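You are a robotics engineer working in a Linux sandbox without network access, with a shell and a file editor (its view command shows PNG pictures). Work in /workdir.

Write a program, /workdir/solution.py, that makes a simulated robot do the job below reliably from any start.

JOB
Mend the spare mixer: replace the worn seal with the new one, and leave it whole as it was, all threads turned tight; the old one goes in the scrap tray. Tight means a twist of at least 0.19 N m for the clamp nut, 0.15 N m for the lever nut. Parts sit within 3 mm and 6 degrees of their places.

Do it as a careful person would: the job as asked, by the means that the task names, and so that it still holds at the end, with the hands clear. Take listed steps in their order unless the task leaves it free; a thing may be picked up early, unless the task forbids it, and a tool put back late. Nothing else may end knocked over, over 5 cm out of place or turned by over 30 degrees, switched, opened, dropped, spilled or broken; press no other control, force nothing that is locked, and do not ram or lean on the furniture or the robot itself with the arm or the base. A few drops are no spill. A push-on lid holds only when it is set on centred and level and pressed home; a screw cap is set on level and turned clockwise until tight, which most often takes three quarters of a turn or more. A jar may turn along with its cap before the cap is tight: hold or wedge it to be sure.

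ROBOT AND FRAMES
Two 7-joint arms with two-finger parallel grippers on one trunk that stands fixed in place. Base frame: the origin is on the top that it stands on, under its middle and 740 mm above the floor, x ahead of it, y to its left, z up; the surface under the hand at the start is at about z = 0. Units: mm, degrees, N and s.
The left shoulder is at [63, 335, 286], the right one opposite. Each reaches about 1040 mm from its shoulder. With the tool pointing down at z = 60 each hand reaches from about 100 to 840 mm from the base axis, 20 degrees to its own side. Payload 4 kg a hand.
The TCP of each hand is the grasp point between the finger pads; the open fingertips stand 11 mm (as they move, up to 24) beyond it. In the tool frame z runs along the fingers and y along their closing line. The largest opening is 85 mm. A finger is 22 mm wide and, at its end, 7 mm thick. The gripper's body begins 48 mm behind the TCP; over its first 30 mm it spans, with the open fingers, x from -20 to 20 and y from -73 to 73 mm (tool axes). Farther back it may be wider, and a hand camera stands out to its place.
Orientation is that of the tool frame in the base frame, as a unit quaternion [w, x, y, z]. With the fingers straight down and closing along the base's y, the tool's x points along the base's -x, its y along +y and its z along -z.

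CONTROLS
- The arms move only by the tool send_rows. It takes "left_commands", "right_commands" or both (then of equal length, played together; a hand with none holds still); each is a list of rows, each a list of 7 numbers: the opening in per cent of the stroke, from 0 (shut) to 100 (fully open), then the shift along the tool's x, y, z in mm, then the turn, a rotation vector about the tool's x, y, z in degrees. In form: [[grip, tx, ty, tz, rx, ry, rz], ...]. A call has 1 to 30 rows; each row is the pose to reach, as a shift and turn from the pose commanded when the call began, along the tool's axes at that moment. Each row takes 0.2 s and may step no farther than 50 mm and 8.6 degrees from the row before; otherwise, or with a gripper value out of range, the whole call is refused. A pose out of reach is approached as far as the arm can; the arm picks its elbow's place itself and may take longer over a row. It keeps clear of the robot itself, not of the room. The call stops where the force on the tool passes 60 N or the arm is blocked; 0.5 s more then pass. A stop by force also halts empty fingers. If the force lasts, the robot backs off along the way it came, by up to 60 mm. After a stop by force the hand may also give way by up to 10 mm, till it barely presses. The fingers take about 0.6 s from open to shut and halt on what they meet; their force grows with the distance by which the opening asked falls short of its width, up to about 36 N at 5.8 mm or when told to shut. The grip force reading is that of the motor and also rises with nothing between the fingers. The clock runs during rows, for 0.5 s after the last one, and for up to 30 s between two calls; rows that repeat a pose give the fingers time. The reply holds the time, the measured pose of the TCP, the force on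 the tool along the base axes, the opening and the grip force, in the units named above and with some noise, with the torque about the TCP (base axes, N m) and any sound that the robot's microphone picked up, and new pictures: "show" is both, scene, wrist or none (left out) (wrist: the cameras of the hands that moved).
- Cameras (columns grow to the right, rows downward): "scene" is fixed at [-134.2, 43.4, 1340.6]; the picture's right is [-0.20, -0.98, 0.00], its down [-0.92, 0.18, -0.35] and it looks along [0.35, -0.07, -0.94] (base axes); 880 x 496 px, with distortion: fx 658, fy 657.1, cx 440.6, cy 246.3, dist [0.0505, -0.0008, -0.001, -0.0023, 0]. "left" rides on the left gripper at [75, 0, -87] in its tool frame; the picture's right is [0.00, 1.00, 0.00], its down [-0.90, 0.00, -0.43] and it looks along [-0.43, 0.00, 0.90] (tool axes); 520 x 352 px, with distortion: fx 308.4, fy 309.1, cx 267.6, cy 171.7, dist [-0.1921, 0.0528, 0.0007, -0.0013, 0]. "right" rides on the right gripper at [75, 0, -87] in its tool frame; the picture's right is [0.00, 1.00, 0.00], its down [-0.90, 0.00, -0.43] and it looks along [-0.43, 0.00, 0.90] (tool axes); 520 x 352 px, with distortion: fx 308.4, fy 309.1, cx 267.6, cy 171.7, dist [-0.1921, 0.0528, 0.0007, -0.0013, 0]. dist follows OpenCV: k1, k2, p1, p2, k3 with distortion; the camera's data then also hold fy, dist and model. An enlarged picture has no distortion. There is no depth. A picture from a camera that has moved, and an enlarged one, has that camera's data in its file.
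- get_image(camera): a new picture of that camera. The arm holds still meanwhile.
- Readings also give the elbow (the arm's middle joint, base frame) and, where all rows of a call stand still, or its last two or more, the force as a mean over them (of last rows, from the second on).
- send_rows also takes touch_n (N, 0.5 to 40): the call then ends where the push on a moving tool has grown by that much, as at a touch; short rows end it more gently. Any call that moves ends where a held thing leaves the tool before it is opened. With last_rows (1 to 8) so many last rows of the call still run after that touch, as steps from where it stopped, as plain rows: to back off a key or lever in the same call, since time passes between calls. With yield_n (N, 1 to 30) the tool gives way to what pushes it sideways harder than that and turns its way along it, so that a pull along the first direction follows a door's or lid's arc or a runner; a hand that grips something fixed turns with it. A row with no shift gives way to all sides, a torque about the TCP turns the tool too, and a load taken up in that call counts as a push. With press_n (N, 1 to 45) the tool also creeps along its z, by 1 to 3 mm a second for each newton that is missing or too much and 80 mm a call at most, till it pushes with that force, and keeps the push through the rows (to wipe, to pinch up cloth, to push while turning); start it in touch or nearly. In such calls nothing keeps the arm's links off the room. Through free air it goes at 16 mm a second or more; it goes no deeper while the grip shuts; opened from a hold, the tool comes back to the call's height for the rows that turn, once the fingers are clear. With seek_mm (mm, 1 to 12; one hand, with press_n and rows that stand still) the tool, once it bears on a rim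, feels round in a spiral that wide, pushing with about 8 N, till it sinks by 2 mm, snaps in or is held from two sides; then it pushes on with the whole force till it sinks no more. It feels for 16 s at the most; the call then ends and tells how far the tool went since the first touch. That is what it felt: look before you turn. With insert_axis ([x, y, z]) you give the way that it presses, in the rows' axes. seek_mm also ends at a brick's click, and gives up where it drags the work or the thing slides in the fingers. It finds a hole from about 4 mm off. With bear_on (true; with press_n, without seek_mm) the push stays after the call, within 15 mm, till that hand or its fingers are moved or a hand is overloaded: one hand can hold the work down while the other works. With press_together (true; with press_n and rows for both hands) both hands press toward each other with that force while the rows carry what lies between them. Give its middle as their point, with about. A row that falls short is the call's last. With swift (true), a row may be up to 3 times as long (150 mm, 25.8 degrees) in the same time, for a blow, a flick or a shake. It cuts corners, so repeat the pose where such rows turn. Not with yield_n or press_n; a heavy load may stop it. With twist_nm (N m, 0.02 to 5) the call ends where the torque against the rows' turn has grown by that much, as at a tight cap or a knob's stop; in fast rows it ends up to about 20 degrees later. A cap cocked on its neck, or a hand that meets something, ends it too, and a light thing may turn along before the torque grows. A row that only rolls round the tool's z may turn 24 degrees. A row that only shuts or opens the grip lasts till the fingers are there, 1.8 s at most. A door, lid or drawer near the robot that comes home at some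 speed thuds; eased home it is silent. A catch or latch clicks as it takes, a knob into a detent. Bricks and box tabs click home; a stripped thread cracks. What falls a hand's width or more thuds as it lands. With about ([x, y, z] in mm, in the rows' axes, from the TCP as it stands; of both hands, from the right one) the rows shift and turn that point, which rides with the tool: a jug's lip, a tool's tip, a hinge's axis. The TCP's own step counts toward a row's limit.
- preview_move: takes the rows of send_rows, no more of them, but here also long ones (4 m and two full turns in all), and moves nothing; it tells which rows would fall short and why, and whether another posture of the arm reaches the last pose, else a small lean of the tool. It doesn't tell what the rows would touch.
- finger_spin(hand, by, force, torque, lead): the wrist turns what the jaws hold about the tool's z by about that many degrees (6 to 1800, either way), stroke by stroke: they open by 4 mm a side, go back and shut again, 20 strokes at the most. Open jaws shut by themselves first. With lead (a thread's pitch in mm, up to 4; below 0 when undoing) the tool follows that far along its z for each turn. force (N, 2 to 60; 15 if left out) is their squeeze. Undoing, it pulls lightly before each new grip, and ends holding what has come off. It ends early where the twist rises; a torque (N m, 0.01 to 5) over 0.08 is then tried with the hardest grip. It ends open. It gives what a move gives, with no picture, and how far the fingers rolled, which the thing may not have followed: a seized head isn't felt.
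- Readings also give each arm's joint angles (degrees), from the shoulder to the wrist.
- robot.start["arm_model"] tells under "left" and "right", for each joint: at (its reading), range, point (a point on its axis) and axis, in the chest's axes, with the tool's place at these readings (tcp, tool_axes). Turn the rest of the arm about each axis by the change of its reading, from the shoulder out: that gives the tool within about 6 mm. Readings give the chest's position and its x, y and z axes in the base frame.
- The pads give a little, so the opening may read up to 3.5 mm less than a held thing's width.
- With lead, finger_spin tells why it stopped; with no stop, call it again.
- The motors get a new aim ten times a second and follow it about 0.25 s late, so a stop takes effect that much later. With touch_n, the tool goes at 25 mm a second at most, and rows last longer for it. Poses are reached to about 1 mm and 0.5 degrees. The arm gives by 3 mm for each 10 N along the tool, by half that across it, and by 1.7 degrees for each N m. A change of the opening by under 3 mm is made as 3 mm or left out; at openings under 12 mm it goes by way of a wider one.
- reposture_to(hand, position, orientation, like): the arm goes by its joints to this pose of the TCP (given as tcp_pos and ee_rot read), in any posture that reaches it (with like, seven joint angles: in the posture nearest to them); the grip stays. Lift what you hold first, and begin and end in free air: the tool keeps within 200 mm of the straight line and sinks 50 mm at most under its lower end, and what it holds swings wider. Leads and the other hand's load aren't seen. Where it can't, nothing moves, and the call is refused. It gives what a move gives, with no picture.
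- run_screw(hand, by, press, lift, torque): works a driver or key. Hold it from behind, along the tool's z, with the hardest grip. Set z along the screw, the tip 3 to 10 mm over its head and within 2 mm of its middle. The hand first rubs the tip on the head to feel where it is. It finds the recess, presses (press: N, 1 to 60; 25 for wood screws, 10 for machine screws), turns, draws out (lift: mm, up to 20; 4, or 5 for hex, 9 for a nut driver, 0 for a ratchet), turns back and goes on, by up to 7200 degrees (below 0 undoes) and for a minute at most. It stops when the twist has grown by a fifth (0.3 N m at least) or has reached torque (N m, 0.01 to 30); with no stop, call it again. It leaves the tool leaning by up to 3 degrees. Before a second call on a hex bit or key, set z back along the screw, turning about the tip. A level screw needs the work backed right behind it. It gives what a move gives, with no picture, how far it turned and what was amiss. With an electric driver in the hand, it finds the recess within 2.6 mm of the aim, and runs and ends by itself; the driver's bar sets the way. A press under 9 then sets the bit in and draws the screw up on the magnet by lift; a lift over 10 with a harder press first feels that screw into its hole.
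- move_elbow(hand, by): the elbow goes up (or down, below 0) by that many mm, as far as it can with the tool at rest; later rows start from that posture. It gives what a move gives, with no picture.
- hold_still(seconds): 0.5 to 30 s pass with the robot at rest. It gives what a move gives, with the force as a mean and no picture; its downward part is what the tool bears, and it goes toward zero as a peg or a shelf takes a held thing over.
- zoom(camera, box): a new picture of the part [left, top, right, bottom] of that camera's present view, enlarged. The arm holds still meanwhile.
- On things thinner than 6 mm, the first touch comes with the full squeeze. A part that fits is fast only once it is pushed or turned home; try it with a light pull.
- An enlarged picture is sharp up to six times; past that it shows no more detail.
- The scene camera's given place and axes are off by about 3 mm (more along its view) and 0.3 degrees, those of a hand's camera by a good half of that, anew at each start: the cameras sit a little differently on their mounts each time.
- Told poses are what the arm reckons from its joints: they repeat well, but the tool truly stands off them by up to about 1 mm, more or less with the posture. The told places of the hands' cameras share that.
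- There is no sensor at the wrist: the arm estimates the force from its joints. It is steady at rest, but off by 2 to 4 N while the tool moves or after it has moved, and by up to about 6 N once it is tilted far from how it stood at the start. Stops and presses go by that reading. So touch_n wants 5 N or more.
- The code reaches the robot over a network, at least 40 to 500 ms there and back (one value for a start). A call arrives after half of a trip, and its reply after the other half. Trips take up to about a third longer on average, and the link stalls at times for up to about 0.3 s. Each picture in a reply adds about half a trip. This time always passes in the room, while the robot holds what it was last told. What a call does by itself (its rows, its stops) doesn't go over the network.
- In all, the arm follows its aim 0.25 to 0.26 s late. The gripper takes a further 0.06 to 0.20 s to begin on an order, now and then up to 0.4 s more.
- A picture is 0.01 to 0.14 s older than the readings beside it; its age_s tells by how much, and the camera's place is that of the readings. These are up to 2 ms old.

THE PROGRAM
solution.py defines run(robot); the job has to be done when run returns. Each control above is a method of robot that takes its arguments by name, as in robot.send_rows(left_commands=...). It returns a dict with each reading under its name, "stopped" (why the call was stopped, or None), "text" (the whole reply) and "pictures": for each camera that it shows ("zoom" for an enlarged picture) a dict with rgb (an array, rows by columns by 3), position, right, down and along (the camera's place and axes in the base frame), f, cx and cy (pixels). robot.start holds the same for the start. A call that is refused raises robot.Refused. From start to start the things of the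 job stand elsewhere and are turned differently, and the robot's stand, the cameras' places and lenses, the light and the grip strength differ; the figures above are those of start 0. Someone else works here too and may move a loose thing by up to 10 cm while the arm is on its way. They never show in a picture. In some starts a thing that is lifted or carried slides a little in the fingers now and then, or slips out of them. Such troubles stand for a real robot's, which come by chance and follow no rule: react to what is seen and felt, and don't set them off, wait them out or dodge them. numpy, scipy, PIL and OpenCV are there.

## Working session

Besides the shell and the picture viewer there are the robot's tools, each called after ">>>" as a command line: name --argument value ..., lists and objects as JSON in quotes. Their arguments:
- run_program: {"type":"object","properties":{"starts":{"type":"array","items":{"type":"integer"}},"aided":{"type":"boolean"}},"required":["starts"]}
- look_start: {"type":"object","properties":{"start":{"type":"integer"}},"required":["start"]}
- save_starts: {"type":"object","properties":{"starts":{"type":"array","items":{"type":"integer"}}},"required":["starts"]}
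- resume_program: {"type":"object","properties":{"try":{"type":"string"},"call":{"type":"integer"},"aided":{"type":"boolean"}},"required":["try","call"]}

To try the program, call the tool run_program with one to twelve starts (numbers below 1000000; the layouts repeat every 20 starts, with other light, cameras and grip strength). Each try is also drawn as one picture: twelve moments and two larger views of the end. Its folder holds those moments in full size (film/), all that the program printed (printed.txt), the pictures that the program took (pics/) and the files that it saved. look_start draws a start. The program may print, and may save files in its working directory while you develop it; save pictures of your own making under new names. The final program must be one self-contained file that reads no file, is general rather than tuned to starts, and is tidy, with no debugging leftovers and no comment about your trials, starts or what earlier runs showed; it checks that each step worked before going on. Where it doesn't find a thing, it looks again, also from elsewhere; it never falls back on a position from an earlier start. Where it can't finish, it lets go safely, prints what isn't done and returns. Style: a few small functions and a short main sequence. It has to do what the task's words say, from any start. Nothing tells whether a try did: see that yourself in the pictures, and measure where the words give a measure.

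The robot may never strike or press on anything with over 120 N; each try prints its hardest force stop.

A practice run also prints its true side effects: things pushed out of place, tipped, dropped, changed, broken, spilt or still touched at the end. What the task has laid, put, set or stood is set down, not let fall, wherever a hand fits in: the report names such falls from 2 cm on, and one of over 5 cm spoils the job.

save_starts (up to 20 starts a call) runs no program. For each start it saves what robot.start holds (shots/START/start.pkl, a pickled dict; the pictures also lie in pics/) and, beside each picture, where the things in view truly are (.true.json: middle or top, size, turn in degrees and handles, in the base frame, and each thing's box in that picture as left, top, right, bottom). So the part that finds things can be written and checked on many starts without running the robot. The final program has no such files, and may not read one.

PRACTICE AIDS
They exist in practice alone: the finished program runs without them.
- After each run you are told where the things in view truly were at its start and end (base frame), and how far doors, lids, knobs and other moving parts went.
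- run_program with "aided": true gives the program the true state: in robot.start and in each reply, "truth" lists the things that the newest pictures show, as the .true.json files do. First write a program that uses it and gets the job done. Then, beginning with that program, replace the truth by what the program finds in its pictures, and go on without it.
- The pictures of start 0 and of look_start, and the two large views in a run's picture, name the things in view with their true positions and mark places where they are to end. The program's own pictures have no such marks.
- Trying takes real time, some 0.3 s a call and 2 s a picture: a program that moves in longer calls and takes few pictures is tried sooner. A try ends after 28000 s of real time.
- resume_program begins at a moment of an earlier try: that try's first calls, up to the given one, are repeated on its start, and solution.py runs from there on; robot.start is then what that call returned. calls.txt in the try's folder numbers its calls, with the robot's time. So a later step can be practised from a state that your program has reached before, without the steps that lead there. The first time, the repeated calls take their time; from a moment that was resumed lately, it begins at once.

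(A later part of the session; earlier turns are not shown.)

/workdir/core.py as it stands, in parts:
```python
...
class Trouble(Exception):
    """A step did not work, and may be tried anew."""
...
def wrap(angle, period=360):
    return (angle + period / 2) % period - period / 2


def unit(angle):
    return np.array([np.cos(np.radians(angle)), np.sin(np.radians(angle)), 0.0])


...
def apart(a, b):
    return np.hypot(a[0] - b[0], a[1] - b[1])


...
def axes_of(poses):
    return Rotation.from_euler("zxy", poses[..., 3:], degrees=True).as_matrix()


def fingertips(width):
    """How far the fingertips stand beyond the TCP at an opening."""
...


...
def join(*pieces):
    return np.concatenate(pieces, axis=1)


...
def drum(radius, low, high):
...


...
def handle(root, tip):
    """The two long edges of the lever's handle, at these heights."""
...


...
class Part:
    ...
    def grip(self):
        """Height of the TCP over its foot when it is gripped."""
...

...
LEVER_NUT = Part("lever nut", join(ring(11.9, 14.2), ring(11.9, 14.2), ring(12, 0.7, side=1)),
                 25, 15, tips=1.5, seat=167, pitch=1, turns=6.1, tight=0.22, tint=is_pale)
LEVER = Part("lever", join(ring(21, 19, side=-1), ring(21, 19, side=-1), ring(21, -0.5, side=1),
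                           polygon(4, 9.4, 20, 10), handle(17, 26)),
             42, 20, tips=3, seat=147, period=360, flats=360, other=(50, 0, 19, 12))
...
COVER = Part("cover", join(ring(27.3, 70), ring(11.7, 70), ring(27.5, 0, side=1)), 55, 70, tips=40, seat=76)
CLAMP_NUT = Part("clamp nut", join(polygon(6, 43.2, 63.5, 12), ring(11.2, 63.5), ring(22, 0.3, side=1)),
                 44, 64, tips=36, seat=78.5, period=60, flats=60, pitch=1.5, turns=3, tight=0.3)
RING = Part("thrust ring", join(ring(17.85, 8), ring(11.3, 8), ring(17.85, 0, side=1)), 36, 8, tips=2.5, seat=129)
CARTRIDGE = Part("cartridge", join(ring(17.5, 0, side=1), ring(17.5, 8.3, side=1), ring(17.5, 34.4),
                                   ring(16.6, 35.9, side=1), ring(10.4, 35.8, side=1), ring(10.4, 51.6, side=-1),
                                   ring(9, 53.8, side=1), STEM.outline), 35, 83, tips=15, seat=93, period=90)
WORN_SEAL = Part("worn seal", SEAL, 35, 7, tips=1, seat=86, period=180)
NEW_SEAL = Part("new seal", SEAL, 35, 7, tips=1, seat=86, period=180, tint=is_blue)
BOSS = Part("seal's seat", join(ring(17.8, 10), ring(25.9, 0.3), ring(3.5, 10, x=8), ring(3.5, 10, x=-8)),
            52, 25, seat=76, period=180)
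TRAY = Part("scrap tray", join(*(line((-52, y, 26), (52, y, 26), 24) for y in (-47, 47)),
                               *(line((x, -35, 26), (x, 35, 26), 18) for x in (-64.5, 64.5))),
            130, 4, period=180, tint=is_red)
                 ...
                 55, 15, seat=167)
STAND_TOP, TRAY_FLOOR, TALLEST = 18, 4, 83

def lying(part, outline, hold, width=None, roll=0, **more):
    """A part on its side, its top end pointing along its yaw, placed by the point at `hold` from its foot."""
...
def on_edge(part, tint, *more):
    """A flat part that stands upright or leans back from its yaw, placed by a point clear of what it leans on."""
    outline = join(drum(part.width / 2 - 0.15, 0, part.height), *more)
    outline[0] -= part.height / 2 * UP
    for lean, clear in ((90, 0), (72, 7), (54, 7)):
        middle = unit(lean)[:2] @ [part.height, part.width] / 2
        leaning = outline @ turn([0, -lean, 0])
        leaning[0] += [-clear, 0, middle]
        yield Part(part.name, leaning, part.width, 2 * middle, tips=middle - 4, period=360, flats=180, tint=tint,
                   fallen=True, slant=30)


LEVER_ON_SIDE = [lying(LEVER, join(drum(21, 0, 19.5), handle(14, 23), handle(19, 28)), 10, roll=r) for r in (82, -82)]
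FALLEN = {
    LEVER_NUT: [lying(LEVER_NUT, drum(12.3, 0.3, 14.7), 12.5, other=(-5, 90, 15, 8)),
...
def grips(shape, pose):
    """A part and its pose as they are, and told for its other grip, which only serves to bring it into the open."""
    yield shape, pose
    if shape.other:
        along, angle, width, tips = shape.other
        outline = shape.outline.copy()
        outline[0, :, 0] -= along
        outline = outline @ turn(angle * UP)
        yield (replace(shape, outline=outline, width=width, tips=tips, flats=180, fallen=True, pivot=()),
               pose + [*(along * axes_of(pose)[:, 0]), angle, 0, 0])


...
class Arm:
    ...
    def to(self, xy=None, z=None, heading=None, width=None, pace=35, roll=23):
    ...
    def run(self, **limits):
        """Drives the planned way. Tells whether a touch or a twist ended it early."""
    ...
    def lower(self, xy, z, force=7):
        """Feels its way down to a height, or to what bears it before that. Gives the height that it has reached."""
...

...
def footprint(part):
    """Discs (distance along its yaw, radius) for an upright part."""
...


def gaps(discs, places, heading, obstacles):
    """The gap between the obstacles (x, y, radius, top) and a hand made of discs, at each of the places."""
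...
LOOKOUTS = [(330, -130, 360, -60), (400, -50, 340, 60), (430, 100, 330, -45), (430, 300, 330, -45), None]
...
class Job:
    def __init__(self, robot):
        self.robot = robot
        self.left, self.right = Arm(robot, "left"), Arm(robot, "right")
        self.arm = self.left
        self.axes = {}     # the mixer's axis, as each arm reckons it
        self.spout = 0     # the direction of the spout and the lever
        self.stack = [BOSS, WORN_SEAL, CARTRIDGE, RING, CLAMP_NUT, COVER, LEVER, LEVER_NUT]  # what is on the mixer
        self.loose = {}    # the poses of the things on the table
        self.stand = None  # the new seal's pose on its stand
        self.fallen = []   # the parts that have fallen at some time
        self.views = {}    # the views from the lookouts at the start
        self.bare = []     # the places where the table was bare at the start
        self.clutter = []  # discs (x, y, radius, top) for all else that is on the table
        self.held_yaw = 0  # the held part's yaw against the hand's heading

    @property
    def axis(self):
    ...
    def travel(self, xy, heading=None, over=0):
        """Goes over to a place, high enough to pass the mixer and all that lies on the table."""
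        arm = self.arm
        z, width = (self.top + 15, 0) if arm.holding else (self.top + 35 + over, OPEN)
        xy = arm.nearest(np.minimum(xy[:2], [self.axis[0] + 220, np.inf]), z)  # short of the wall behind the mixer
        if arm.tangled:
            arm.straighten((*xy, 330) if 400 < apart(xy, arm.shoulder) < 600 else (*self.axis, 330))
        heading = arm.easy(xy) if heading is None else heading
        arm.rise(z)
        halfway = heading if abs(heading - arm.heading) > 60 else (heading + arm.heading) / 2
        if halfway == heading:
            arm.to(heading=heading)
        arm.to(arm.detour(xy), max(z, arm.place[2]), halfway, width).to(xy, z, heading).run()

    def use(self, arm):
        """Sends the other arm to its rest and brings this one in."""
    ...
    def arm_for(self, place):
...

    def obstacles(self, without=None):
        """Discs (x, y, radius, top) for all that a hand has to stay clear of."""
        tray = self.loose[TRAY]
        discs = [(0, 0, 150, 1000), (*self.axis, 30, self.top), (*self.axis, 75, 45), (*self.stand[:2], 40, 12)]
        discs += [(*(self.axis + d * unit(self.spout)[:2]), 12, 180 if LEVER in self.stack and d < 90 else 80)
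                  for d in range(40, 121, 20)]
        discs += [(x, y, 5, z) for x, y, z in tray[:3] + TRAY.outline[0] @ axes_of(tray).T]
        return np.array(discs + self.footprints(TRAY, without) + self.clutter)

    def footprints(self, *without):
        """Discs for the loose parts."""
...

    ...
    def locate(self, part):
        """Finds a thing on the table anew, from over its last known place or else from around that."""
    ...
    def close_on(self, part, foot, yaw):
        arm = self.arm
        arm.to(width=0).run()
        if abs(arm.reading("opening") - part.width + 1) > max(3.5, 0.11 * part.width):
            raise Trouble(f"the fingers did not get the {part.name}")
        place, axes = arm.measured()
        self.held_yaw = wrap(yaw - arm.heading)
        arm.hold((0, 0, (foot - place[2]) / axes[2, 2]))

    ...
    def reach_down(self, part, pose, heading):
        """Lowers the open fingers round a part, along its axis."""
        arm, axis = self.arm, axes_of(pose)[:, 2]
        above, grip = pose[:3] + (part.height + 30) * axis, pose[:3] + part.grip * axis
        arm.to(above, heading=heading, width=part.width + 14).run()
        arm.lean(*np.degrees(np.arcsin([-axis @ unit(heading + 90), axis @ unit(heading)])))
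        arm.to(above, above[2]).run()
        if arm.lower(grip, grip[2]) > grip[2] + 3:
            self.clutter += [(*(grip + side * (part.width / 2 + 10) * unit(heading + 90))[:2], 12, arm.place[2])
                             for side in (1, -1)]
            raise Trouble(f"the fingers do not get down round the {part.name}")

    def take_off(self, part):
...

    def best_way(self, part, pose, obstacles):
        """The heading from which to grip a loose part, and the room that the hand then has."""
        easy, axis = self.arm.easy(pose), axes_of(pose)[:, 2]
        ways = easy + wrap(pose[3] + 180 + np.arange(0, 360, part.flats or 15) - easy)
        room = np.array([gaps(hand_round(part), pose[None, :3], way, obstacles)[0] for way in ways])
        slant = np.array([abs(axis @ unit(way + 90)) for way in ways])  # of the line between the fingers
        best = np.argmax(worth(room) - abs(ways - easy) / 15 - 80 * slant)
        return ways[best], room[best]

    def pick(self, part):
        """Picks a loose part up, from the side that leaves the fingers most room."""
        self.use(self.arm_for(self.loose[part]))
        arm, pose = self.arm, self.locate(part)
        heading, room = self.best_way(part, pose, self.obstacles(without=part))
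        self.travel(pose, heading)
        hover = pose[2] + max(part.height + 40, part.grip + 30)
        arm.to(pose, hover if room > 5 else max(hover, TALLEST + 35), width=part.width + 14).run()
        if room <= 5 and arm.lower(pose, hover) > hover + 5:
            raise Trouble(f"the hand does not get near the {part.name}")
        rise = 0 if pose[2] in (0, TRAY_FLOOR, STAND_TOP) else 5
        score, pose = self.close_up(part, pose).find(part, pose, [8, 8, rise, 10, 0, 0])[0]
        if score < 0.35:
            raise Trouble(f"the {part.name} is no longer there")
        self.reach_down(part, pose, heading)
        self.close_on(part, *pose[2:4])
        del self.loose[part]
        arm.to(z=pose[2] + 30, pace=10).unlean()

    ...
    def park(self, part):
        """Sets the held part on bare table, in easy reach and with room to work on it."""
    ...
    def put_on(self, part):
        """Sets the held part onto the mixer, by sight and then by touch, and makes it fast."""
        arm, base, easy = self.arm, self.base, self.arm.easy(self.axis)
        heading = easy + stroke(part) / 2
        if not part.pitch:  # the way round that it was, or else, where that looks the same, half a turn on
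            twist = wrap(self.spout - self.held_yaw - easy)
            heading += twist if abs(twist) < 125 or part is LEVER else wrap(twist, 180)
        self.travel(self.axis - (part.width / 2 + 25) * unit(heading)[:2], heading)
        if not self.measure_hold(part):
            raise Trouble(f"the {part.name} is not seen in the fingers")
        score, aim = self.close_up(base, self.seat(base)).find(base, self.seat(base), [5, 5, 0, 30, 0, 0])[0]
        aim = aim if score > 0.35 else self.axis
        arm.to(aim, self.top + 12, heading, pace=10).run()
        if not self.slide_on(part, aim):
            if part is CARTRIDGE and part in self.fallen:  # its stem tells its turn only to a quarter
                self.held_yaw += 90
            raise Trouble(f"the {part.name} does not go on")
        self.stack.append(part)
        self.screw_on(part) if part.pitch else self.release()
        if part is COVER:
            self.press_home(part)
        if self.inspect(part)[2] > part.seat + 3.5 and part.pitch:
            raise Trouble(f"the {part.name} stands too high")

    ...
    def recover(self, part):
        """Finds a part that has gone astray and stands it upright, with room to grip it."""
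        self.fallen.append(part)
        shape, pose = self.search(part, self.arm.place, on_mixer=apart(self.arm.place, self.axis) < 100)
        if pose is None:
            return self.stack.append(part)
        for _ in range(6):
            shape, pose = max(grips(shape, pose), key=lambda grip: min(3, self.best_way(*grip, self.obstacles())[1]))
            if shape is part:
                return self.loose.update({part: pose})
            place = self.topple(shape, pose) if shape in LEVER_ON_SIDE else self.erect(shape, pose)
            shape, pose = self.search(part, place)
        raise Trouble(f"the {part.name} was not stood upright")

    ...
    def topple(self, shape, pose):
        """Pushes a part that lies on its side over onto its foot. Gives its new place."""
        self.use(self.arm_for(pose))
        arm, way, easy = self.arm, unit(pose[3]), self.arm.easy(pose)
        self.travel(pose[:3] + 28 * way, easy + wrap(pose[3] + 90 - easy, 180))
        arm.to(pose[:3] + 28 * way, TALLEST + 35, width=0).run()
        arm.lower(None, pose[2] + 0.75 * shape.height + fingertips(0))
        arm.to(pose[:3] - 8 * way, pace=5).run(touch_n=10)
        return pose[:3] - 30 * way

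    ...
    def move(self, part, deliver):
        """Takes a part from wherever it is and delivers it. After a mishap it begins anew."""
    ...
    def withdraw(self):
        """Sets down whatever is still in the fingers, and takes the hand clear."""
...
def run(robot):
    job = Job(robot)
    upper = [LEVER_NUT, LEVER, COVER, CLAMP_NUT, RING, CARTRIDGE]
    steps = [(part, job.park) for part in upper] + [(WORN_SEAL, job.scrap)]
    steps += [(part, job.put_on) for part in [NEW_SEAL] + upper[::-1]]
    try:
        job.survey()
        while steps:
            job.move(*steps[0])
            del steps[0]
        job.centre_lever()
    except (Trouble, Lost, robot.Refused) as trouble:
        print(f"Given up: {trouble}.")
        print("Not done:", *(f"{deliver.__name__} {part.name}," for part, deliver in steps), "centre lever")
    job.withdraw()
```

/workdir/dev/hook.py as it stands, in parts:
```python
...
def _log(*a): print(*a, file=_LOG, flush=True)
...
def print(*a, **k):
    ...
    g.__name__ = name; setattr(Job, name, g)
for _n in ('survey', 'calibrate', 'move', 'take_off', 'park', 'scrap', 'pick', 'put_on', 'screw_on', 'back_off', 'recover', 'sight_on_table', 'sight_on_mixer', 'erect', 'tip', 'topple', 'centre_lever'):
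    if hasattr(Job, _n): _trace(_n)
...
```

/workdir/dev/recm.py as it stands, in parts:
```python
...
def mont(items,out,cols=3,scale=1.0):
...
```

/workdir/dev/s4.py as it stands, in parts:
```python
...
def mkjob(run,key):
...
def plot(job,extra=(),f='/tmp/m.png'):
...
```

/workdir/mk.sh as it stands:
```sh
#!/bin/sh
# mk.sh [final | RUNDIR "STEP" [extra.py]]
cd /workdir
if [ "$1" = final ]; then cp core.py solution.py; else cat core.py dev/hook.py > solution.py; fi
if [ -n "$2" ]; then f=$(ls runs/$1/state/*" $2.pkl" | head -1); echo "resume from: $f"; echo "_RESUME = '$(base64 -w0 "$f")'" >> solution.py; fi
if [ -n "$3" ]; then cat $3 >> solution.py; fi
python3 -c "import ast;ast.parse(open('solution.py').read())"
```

View /tmp/a.png

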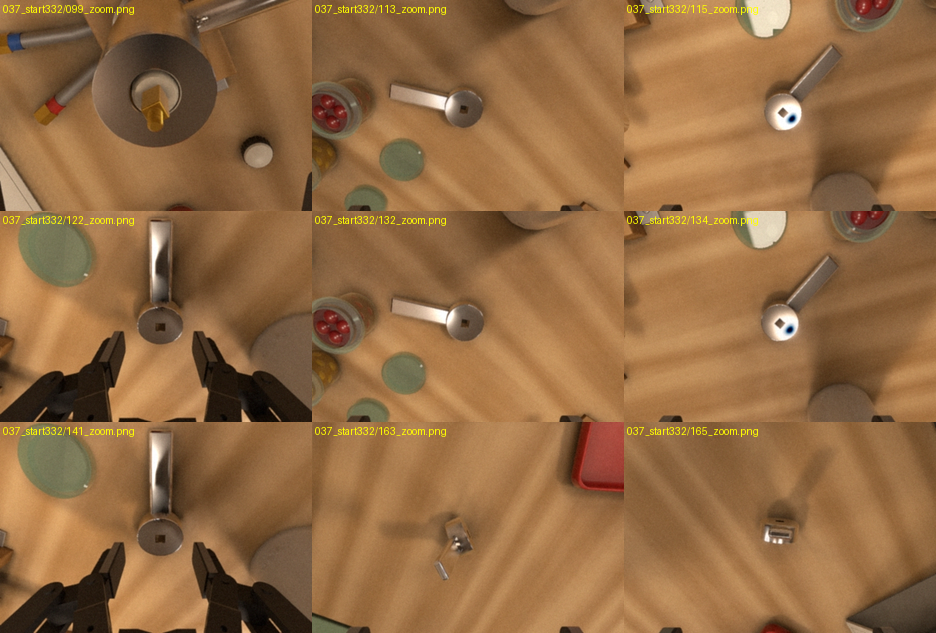

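```bash
cd /workdir && cat dev/x_drop.py; cat dev/s4.py; cat dev/st.py; cat dev/say.sh; for r in runs/030*; do echo $r $(grep -c INJECTED $r/log.txt) $(grep -E "^SAY Given|^FAILED" $r/log.txt | cut -c1-80) $(grep ^END $r/log.txt | cut -c1-10); done; stat -c '%y %n' runs/030_start240/solution.py runs/030_start24[0-9]/log.txt runs/029*/log.txt | cut -c1-19,36- ; nproc
```

```text
_CHANCE = {'lever nut': .2, 'lever': .25, 'cover': .25, 'clamp nut': .22, 'thrust ring': .3, 'cartridge': .35, 'worn seal': .3, 'new seal': .4}; _LIMIT = 2000
_move = Job.move; _close_on = Job.close_on
def _move2(self, part, deliver):
    rng = _S.setdefault('rng', np.random.default_rng(int(self.views[LOOKOUTS[0]].rgb.sum())))
    if _S.get('lost') and deliver.__name__ == 'put_on': return
    _S.pop('drop', None); _S['plan'] = int(rng.integers(3, 20)) if rng.random() < _CHANCE[part.name] * _SCALE else None
    try: return _move(self, part, deliver)
    except (Trouble, Lost) as e:
        if part in self.stack or deliver.__name__ == 'put_on': raise
        _S['lost'] = True; _log('SAY LOST', e)
        if self.arm.holding: self.withdraw()
def _close_on2(self, *a):
    _close_on(self, *a)
    if _S.get('plan') is not None: _S['drop'] = _S.pop('plan'); _log('  PLAN drop after', _S['drop'])
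Job.move = _move2; Job.close_on = _close_on2; _SCALE = 0.8
from ev import *
import zlib,sys
def mkjob(run,key):
    f=sorted(glob.glob(f'/workdir/runs/{run}*/state/*{key}.pkl'))[0];st=pickle.loads(zlib.decompress(open(f,'rb').read()))
    job=Job.__new__(Job)
    for s in('left','right'): setattr(job,s,Arm.__new__(Arm))
    def un(v):
        if isinstance(v,tuple) and len(v)==2 and isinstance(v[0],str):
            if v[0]=='PART': return parts()[v[1]]
            if v[0]=='VIEW': w=View.__new__(View);vars(w).update(v[1]);return w
            if v[0]=='ARM': return getattr(job,v[1])
            if v[0]=='DICT': return {un(a):un(b) for a,b in v[1]}
        if isinstance(v,list): return [un(x) for x in v]
        return v
    for k,v in st['job'].items(): setattr(job,k,un(v))
    for s,d in st['arms'].items():
        for k,v in d.items(): setattr(getattr(job,s),k,v if k in('reply','picture') else un(v))
    return job
def plot(job,extra=(),f='/tmp/m.png'):
    im=np.full((900,1300,3),255,np.uint8);P=lambda x,y:(int(750-y),int(820-x))
    for p in job.bare: cv2.circle(im,P(*p[:2]),2,(180,220,180),-1)
    for x,y,r,t in job.obstacles(): cv2.circle(im,P(x,y),max(2,int(r)),(0,0,200) if r>0 else (200,0,0),1)
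    for x,y,r,c in extra: cv2.circle(im,P(x,y),max(1,int(r)),c,1)
    return im
if __name__=='__main__':
    ims=[]
    for run,key in(('028_start221','recover cartridge'),('028_start223','recover clamp nut'),('028_start224','recover cartridge'),('028_start227','recover cartridge')):
        job=mkjob(run,key);arm=job.arm;ob=job.obstacles()
        ahead,aside=(job.bare[:,:2]-job.axis).T
        places=job.bare[(aside>60)&(ahead<np.where(aside>300,220,100))]
        best=[]
        for h in range(-160,161,10):
            tw=abs(h-bearing((places-arm.shoulder).T));able=(tw<100)&arm.can_swing(places,h)
            if able.any():
                g=gaps(SWEEP,places[able],h,ob);best.append((round(g.max()),h,places[able][g.argmax()]))
        best.sort(key=lambda b:-b[0]);print(run,best[:3])
        _,h,p=best[0]
        ims.append((plot(job,[(*(p+x*unit(h))[:2],r,(0,150,0)) for x,y,r,b in SWEEP]),run))
    mont(ims,'/tmp/m.png',2,0.6)
import pickle,zlib,glob,numpy as np
def state(run,i=-1):
    fs=sorted(glob.glob(f'/workdir/runs/{run}/state/*'))
    st=pickle.loads(zlib.decompress(open(fs[i],'rb').read()));j=st['job']
    j['axis']=dict(j['axes'][1]).get('left') if j['axes'][1] else None
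    j['things']={k[1]:v for k,v in j['loose'][1]}
    return j
#!/bin/sh
# say.sh RUN : one line per mishap, with the step
cd /workdir; for d in runs/$1*; do echo "## $d"; awk '/^== move/{sub(/ t=.*/,"");step=substr($0,9)} /^== (erect|tip|topple)/{print "   " NR ": " substr($0,4,30)} /^SAY|FAILED|Error/{m=substr($0,1,105); if(m!=last){print NR ": [" step "] " m}; last=m}' $d/log.txt | sed 's/SAY [a-z ]*: //' | head -${N:-26}; done
runs/030_start240 2 END 935.5
runs/030_start241 1 END 945.5
runs/030_start242 3 END 1047.2
runs/030_start243 2 FAILED < 600 else (*self.axis, 330)) END 2019.3
runs/030_start244 2 END 948.8
runs/030_start245 5 END 1478.2
runs/030_start246 6 END 1541.3
runs/030_start247 2 END 701.8
runs/030_start248 1 SAY Given up: the lever could not be handled. END 223.1
runs/030_start249 2 END 910.7
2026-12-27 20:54:04 runs/030_start240/solution.py
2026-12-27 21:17:52 runs/030_start240/log.txt
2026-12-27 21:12:58 runs/030_start241/log.txt
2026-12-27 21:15:01 runs/030_start242/log.txt
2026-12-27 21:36:42 runs/030_start243/log.txt
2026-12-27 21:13:33 runs/030_start244/log.txt
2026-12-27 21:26:44 runs/030_start245/log.txt
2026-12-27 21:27:19 runs/030_start246/log.txt
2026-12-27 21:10:42 runs/030_start247/log.txt
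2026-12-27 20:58:46 runs/030_start248/log.txt
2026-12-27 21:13:19 runs/030_start249/log.txt
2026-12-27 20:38:36 runs/029_start230/log.txt
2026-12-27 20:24:42 runs/029_start231/log.txt
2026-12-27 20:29:33 runs/029_start232/log.txt
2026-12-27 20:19:27 runs/029_start233/log.txt
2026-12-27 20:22:21 runs/029_start234/log.txt
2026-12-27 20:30:51 runs/029_start235/log.txt
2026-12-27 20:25:56 runs/029_start236/log.txt
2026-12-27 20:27:16 runs/029_start237/log.txt
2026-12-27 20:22:09 runs/029_start238/log.txt
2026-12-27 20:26:35 runs/029_start239/log.txt
2
```

```bash
cd /workdir && python3 - <<'E'
s=open('core.py').read()
def rep(a,b):
    global s
    assert s.count(a)==1,(a,s.count(a))
    s=s.replace(a,b)
# carry high enough for a part that has slid
rep('''        self.held_yaw = 0  # the held part's yaw against the hand's heading
''','''        self.held_yaw = 0  # the held part's yaw against the hand's heading
        self.sag = 0       # how far the held part can slide down and still hang in the fingers
''')
rep("(self.top + 15, 0) if arm.holding","(self.top + 10 + self.sag, 0) if arm.holding")
rep('''        self.held_yaw = wrap(yaw - arm.heading)
''','''        self.held_yaw, self.sag = wrap(yaw - arm.heading), min(part.height - part.tips, 30)
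''')
rep('''            raise Trouble(f"the {part.name} is not seen in the fingers")
        score, aim''','''            raise Trouble(f"the {part.name} is not seen in the fingers")
        arm.to(z=self.top + 15).run()
        score, aim''')
# lever with its handle up
rep('''LEVER_ON_SIDE = [lying(LEVER, join(drum(21, 0, 19.5), handle(14, 23), handle(19, 28)), 10, roll=r) for r in (82, -82)]
''','''LEVER_ON_SIDE = [replace(lying(LEVER, join(drum(21, 0, 19.5), handle(14, 23), handle(19, 28)), 10, roll=roll),
                         height=height) for roll, height in ((82, 42), (-82, 42), (180, 109))]
''')
rep('''        self.travel(pose[:3] + 28 * way, easy + wrap(pose[3] + 90 - easy, 180))
        arm.to(pose[:3] + 28 * way, TALLEST + 35, width=0).run()
        arm.lower(None, pose[2] + 0.75 * shape.height + fingertips(0))
        arm.to(pose[:3] - 8 * way, pace=5).run(touch_n=10)
''','''        start, end = (pose[:3] + distance * way for distance in (18 + shape.height / 4, 2 - shape.height / 4))
        self.travel(start, easy + wrap(pose[3] + 90 - easy, 180))
        arm.to(start, max(TALLEST, shape.height) + 35, width=0).run()
        arm.lower(None, pose[2] + 0.75 * shape.height + fingertips(0))
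        arm.to(end, pace=5).run(touch_n=10)
''')
# by the faces
rep('''                   fallen=True, slant=30)''','''                   fallen=True, slant=30, other=() if clear else (0, 90, part.height, middle - 4))''')
rep('''flats=180, fallen=True, pivot=()),''','''flats=180, fallen=True, pivot=(), slant=0),''')
# obstacles without several
rep('''    def obstacles(self, without=None):''','''    def obstacles(self, *without):''')
rep("self.footprints(TRAY, without) + self.clutter","self.footprints(TRAY, *without) + self.clutter")
rep('''        if arm.lower(grip, grip[2]) > grip[2] + 3:
            self.clutter += [(*(grip + side * (part.width / 2 + 10) * unit(heading + 90))[:2], 12, arm.place[2])
                             for side in (1, -1)]
            raise Trouble(f"the fingers do not get down round the {part.name}")
''','''        self.sink(part, grip, grip[2])

    def sink(self, part, xy, z):
        """Feels its way down to a height with the open hand. Notes it where the fingers meet something."""
        arm = self.arm
        if arm.lower(xy, z) > z + 3:
            self.clutter += [(*(arm.place + side * (part.width / 2 + 10) * unit(arm.heading + 90))[:2], 12, arm.place[2])
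                             for side in (1, -1)]
            raise Trouble(f"the fingers do not get down round the {part.name}")
''')
rep('''        if room <= 5 and arm.lower(pose, hover) > hover + 5:
            raise Trouble(f"the hand does not get near the {part.name}")
''','''        if room <= 5:
            self.sink(part, pose, hover)
''')
rep('''    def best_way(self, part, pose, obstacles):
        """The heading from which to grip a loose part, and the room that the hand then has."""
        easy, axis = self.arm.easy(pose), axes_of(pose)[:, 2]
''','''    def best_way(self, part, pose, *without):
        """The heading from which to grip a loose part, and the room that the hand then has."""
        easy, axis, obstacles = self.arm.easy(pose), axes_of(pose)[:, 2], self.obstacles(part, *without)
''')
rep('''    def pick(self, part):
        """Picks a loose part up, from the side that leaves the fingers most room."""
        self.use(self.arm_for(self.loose[part]))
        arm, pose = self.arm, self.locate(part)
        heading, room = self.best_way(part, pose, self.obstacles(without=part))
''','''    def make_room(self, part):
        """Parks elsewhere the loose part that keeps the fingers from another, if there is one."""
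        pose = self.loose[part]
        for other, place in list(self.loose.items()):
            if (other in UPPER and other is not part and self.best_way(other, place)[1] > -3
                    and self.best_way(part, pose)[1] < min(-3, self.best_way(part, pose, other)[1] - 3)):
                self.move(other, self.park)
                self.loose[part] = pose

    def pick(self, part):
        """Picks a loose part up, from the side that leaves the fingers most room."""
        self.make_room(part)
        self.use(self.arm_for(self.loose[part]))
        arm, pose = self.arm, self.locate(part)
        heading, room = self.best_way(part, pose)
''')
rep("min(3, self.best_way(*grip, self.obstacles())[1]))","min(3, self.best_way(*grip)[1]))")
rep('''STAND_TOP, TRAY_FLOOR''','''UPPER = [LEVER_NUT, LEVER, COVER, CLAMP_NUT, RING, CARTRIDGE]  # what lies over the seal, from the top down
STAND_TOP, TRAY_FLOOR''')
rep('''[BOSS, WORN_SEAL, CARTRIDGE, RING, CLAMP_NUT, COVER, LEVER, LEVER_NUT]  # what''','''[BOSS, WORN_SEAL, *UPPER[::-1]]  # what''')
rep('''    upper = [LEVER_NUT, LEVER, COVER, CLAMP_NUT, RING, CARTRIDGE]
    steps = [(part, job.park) for part in upper] + [(WORN_SEAL, job.scrap)]
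    steps += [(part, job.put_on) for part in [NEW_SEAL] + upper[::-1]]''','''    steps = [(part, job.park) for part in UPPER] + [(WORN_SEAL, job.scrap)]
    steps += [(part, job.put_on) for part in [NEW_SEAL, *UPPER[::-1]]]''')
open('core.py','w').write(s)
E
awk 'length>120 {print FILENAME": "FNR}' core.py; cd dev; cat > s14.py <<'E'
from s4 import *
import re
runs={}
for r in sorted(glob.glob('/workdir/runs/0[23]*')):
    n=int(r.split('start')[1])%20
    if glob.glob(r+'/state/*move lever nut park.pkl') and r.split('/')[-1][:3]>='026': runs[n]=r.split('/')[-1]
ims=[];C=[]
for n in sorted(runs):
    job=mkjob(runs[n],'move lever nut park');job.sag=0
    def sd(part,place,heading): job.loose[part]=np.array([*place[:2],0,heading+180,0,0]);job.stack.remove(part)
    job.set_down=sd
    for p in UPPER: job.park(p)
    row=[]
    for p in UPPER:
        ob=job.obstacles(p);pose=job.loose[p]
        row.append(gaps([(d,0,r,0) for d,r in footprint(p)],pose[None,:3],pose[3],ob)[0])
    C.append(row);far=[apart(job.loose[p],job.axis) for p in UPPER]
    print(n,np.array(row).round(),np.array(far).round(),np.array([job.best_way(p,job.loose[p])[1] for p in UPPER]).round())
    ims.append((plot(job)[100:800,100:1100],str(n)))
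print(np.median(C),np.percentile(C,10))
mont(ims[::2],'/tmp/m.png',3,0.42)
E
time python3 s14.py
```

```text
core.py: 848
0 [23. 23. 23. 23. 48. 26.] [131. 372. 434. 131. 519. 439.] [ -7. -11.  54.  23.  22.  24.]
1 [23. 23. 25. 25. 47.  4.] [341. 408. 453. 516. 530. 108.] [23. -0. 37. 30. 23.  7.]
2 [27. 22. 25. 27. 22. 31.] [120. 369. 131. 429. 420. 491.] [ -3. -13.  24. 101.   6.  23.]
3 [42. 22. 15. 22. 38. 26.] [143. 363. 140. 419. 502. 431.] [ 17. -11.  27.  44.  14.  19.]
4 [31. 24. 37. 37. 24. 47.] [138. 241. 424. 507. 323. 539.] [24. 21. 28. 23. 23. 22.]
5 [18. 23. 24. 18. 41. 41.] [183. 260. 326. 128. 350. 415.] [-12. -27.  26.  26.  10.  26.]
6 [22. 22. 15. 22. 45. 45.] [154. 377. 121. 418. 470. 516.] [22. 22. 19. 20. 21. 24.]
7 [24. 23. 20. 20. 38. 48.] [140. 177. 143. 222. 386. 391.] [  5. -22.  20.  93.  26.  29.]
8 [10. 28. 28.  8.  5.  8.] [137. 395. 476. 116. 131. 168.] [-20. -24.  73.  13.   7.   8.]
9 [33. 27. 23. 23. 32. 36.] [137. 262. 131. 206. 359. 372.] [24. 27. 26. 24. 23. 25.]
10 [26. 22. 26. 22. 58. 38.] [161. 206. 203. 224. 312. 268.] [ -3. -16.  46.  25.  27.  24.]
11 [39. 22. 26. 22. 55. 18.] [138. 339. 413. 382. 514. 113.] [ 14. -19.  38.  41.  22.  19.]
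12 [23. 16. 21. 21. 28. 16.] [140. 177. 232. 125. 357. 120.] [ -9. -18.  51.  20.  23.  16.]
13 [23. 23. 28. 11. 41. 18.] [367. 433. 480. 119. 560. 113.] [23. -0. 79. 14. 17. 10.]
14 [36. 22. 23. 22. 46. 48.] [200. 280. 172. 303. 358. 371.] [28. -4. 25. 37. 22. 26.]
15 [27. 31. 25. 24. 22. 31.] [144. 363. 131. 128. 263. 383.] [ 3. 23. 26. 20. 26. 30.]
16 [45. 23. 26. 24. 29. 29.] [136. 362. 388. 132. 423. 445.] [23. -6. 28. 23.  5. 27.]
17 [23. 23. 25. 22. 39. 22.] [339. 406. 451. 513. 528. 558.] [23. -0. 30.  8. 15. 24.]
18 [23. 23. 23. 25. 46. 25.] [335. 397. 128. 445. 532. 274.] [-1.  5. 23. 89. 22. 25.]
19 [27. 24. 24. 21. 49. 31.] [140. 169. 212. 129. 314. 303.] [ -3. -20.  24.  27.  17.  22.]
23.737650941394968 17.809518948453004
real	1m28.645s
user	1m25.862s
sys	0m2.737s
```

View /tmp/m.png

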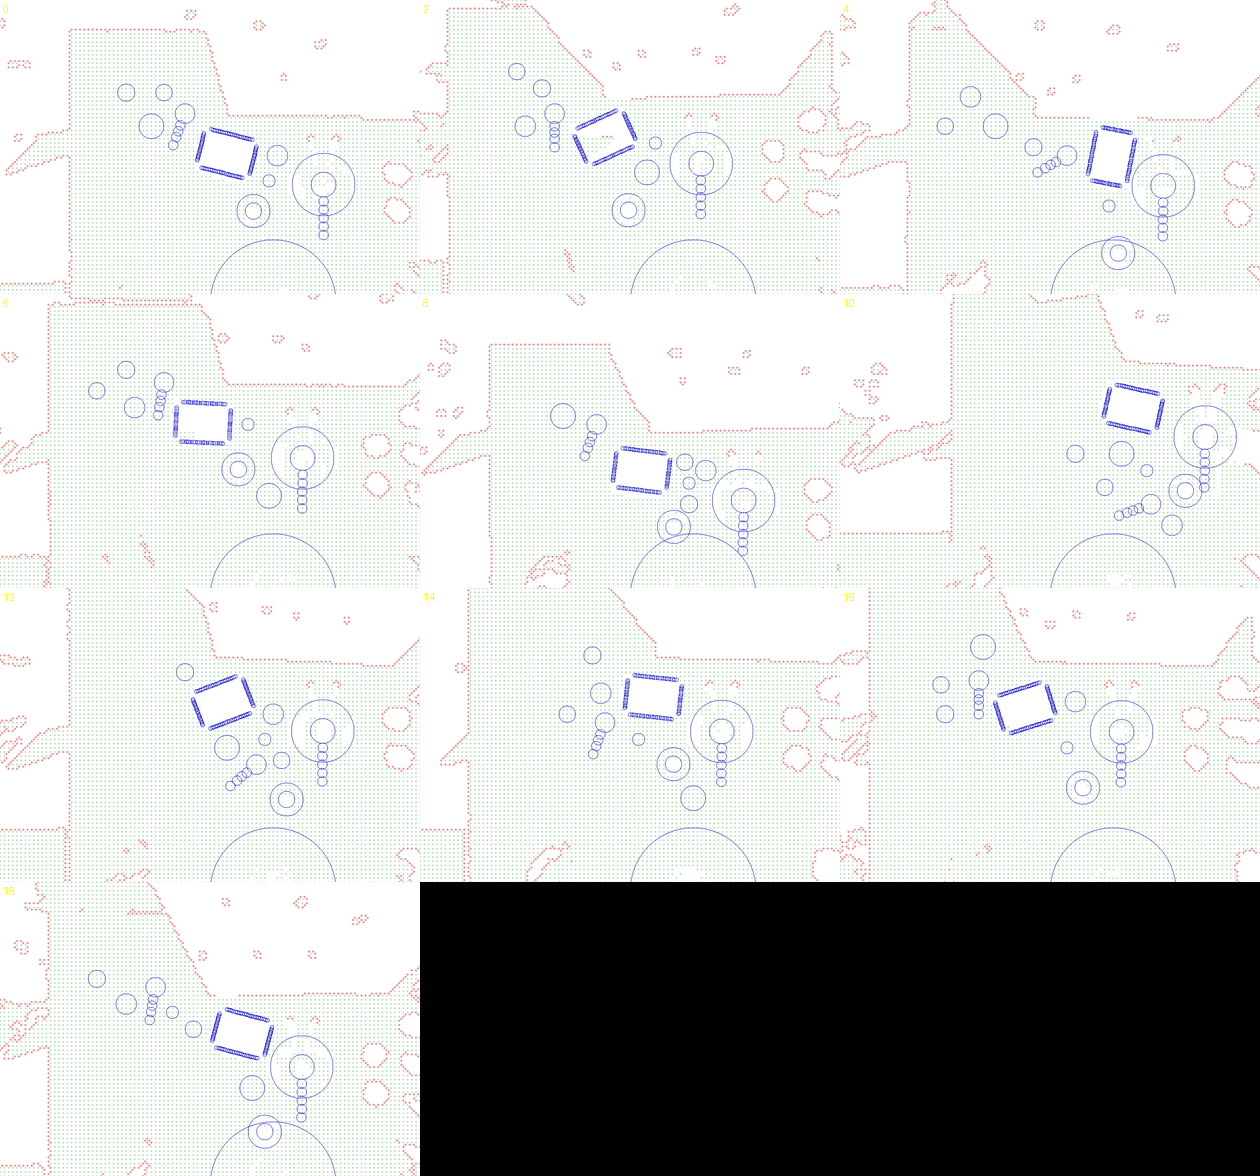

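```bash
cd /workdir && python3 - <<'E'
s=open('core.py').read()
a='''            self.clutter += [(*(arm.place + side * (part.width / 2 + 10) * unit(arm.heading + 90))[:2], 12, arm.place[2])
                             for side in (1, -1)]
'''
b='''            finger = (part.width / 2 + 10) * unit(arm.heading + 90)
            self.clutter += [(x, y, 12, z) for x, y, z in (arm.place + finger, arm.place - finger)]
'''
assert a in s
s=s.replace(a,b).replace('''    def sink(self, part, xy, z):
        """Feels its way down to a height with the open hand. Notes it where the fingers meet something."""
        arm = self.arm
        if arm.lower(xy, z) > z + 3:''','''    def sink(self, part, xy, height):
        """Feels its way down to a height with the open hand. Notes it where the fingers meet something."""
        arm = self.arm
        if arm.lower(xy, height) > height + 3:''')
open('core.py','w').write(s)
h=open('dev/hook.py').read()
h=h.replace("'topple', 'centre_lever'):","'topple', 'centre_lever', 'drag'):")
open('dev/hook.py','w').write(h)
E
cat > dev/x_drop.py <<'E'

_CHANCE = {'lever nut': .4, 'lever': .6, 'cover': .45, 'clamp nut': .45, 'thrust ring': .7, 'cartridge': .55, 'worn seal': .7, 'new seal': .8}; _LIMIT = 2100
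_move = Job.move; _close_on = Job.close_on
def _move2(self, part, deliver):
    if _S.get('depth'): return _move(self, part, deliver)
    rng = _S.setdefault('rng', np.random.default_rng(int(self.views[LOOKOUTS[0]].rgb.sum()) if self.views else 0))
    if _S.get('lost') and deliver.__name__ == 'put_on':
        if part not in self.loose or part is NEW_SEAL: return
        def juggle(part): self.travel(self.axis); self.park(part)
        deliver = juggle
    _S.pop('drop', None); _S['plan'] = int(rng.integers(3, 24)) if rng.random() < _CHANCE[part.name] * _SCALE else None
    try: return _move(self, part, deliver)
    except (Trouble, Lost) as e:
        if part in self.stack: raise
        _S['lost'] = True; _log('SAY LOST', e); _S.pop('drop', None); self.loose.pop(part, None)
        if self.arm.holding: self.withdraw()
def _close_on2(self, *a):
    _close_on(self, *a)
    if _S.get('plan') is not None: _S['drop'] = _S.pop('plan'); _log('  PLAN drop after', _S['drop'])
Job.move = _move2; Job.close_on = _close_on2; _SCALE = 1
E
./mk.sh "" "" dev/x_drop.py; awk 'length>120 {print FILENAME": "FNR}' core.py; cd dev; for i in 1 2 3; do timeout 180 python3 mock.py $i; grep -cE "^== move" /tmp/mock/log.txt; grep -E "^SAY|FAILED" /tmp/mock/log.txt | sort | uniq -c | sort -rn | head -5| cut -c1-200; done
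```

```text
15
      1 SAY worn seal: it slipped out of the fingers
      1 SAY thrust ring: it slipped out of the fingers
      1 SAY new seal: it slipped out of the fingers
      1 SAY lever: it slipped out of the fingers
      1 SAY cover: it slipped out of the fingers
17
      2 SAY lever: it slipped out of the fingers
      1 SAY worn seal: it slipped out of the fingers
      1 SAY thrust ring: it slipped out of the fingers
      1 SAY new seal: it slipped out of the fingers
      1 SAY lever nut: it slipped out of the fingers
15
      2 SAY thrust ring: it slipped out of the fingers
      2 SAY lever nut: it slipped out of the fingers
      1 SAY new seal: it slipped out of the fingers
      1 SAY cover: it slipped out of the fingers
      1 SAY clamp nut: it slipped out of the fingers
```

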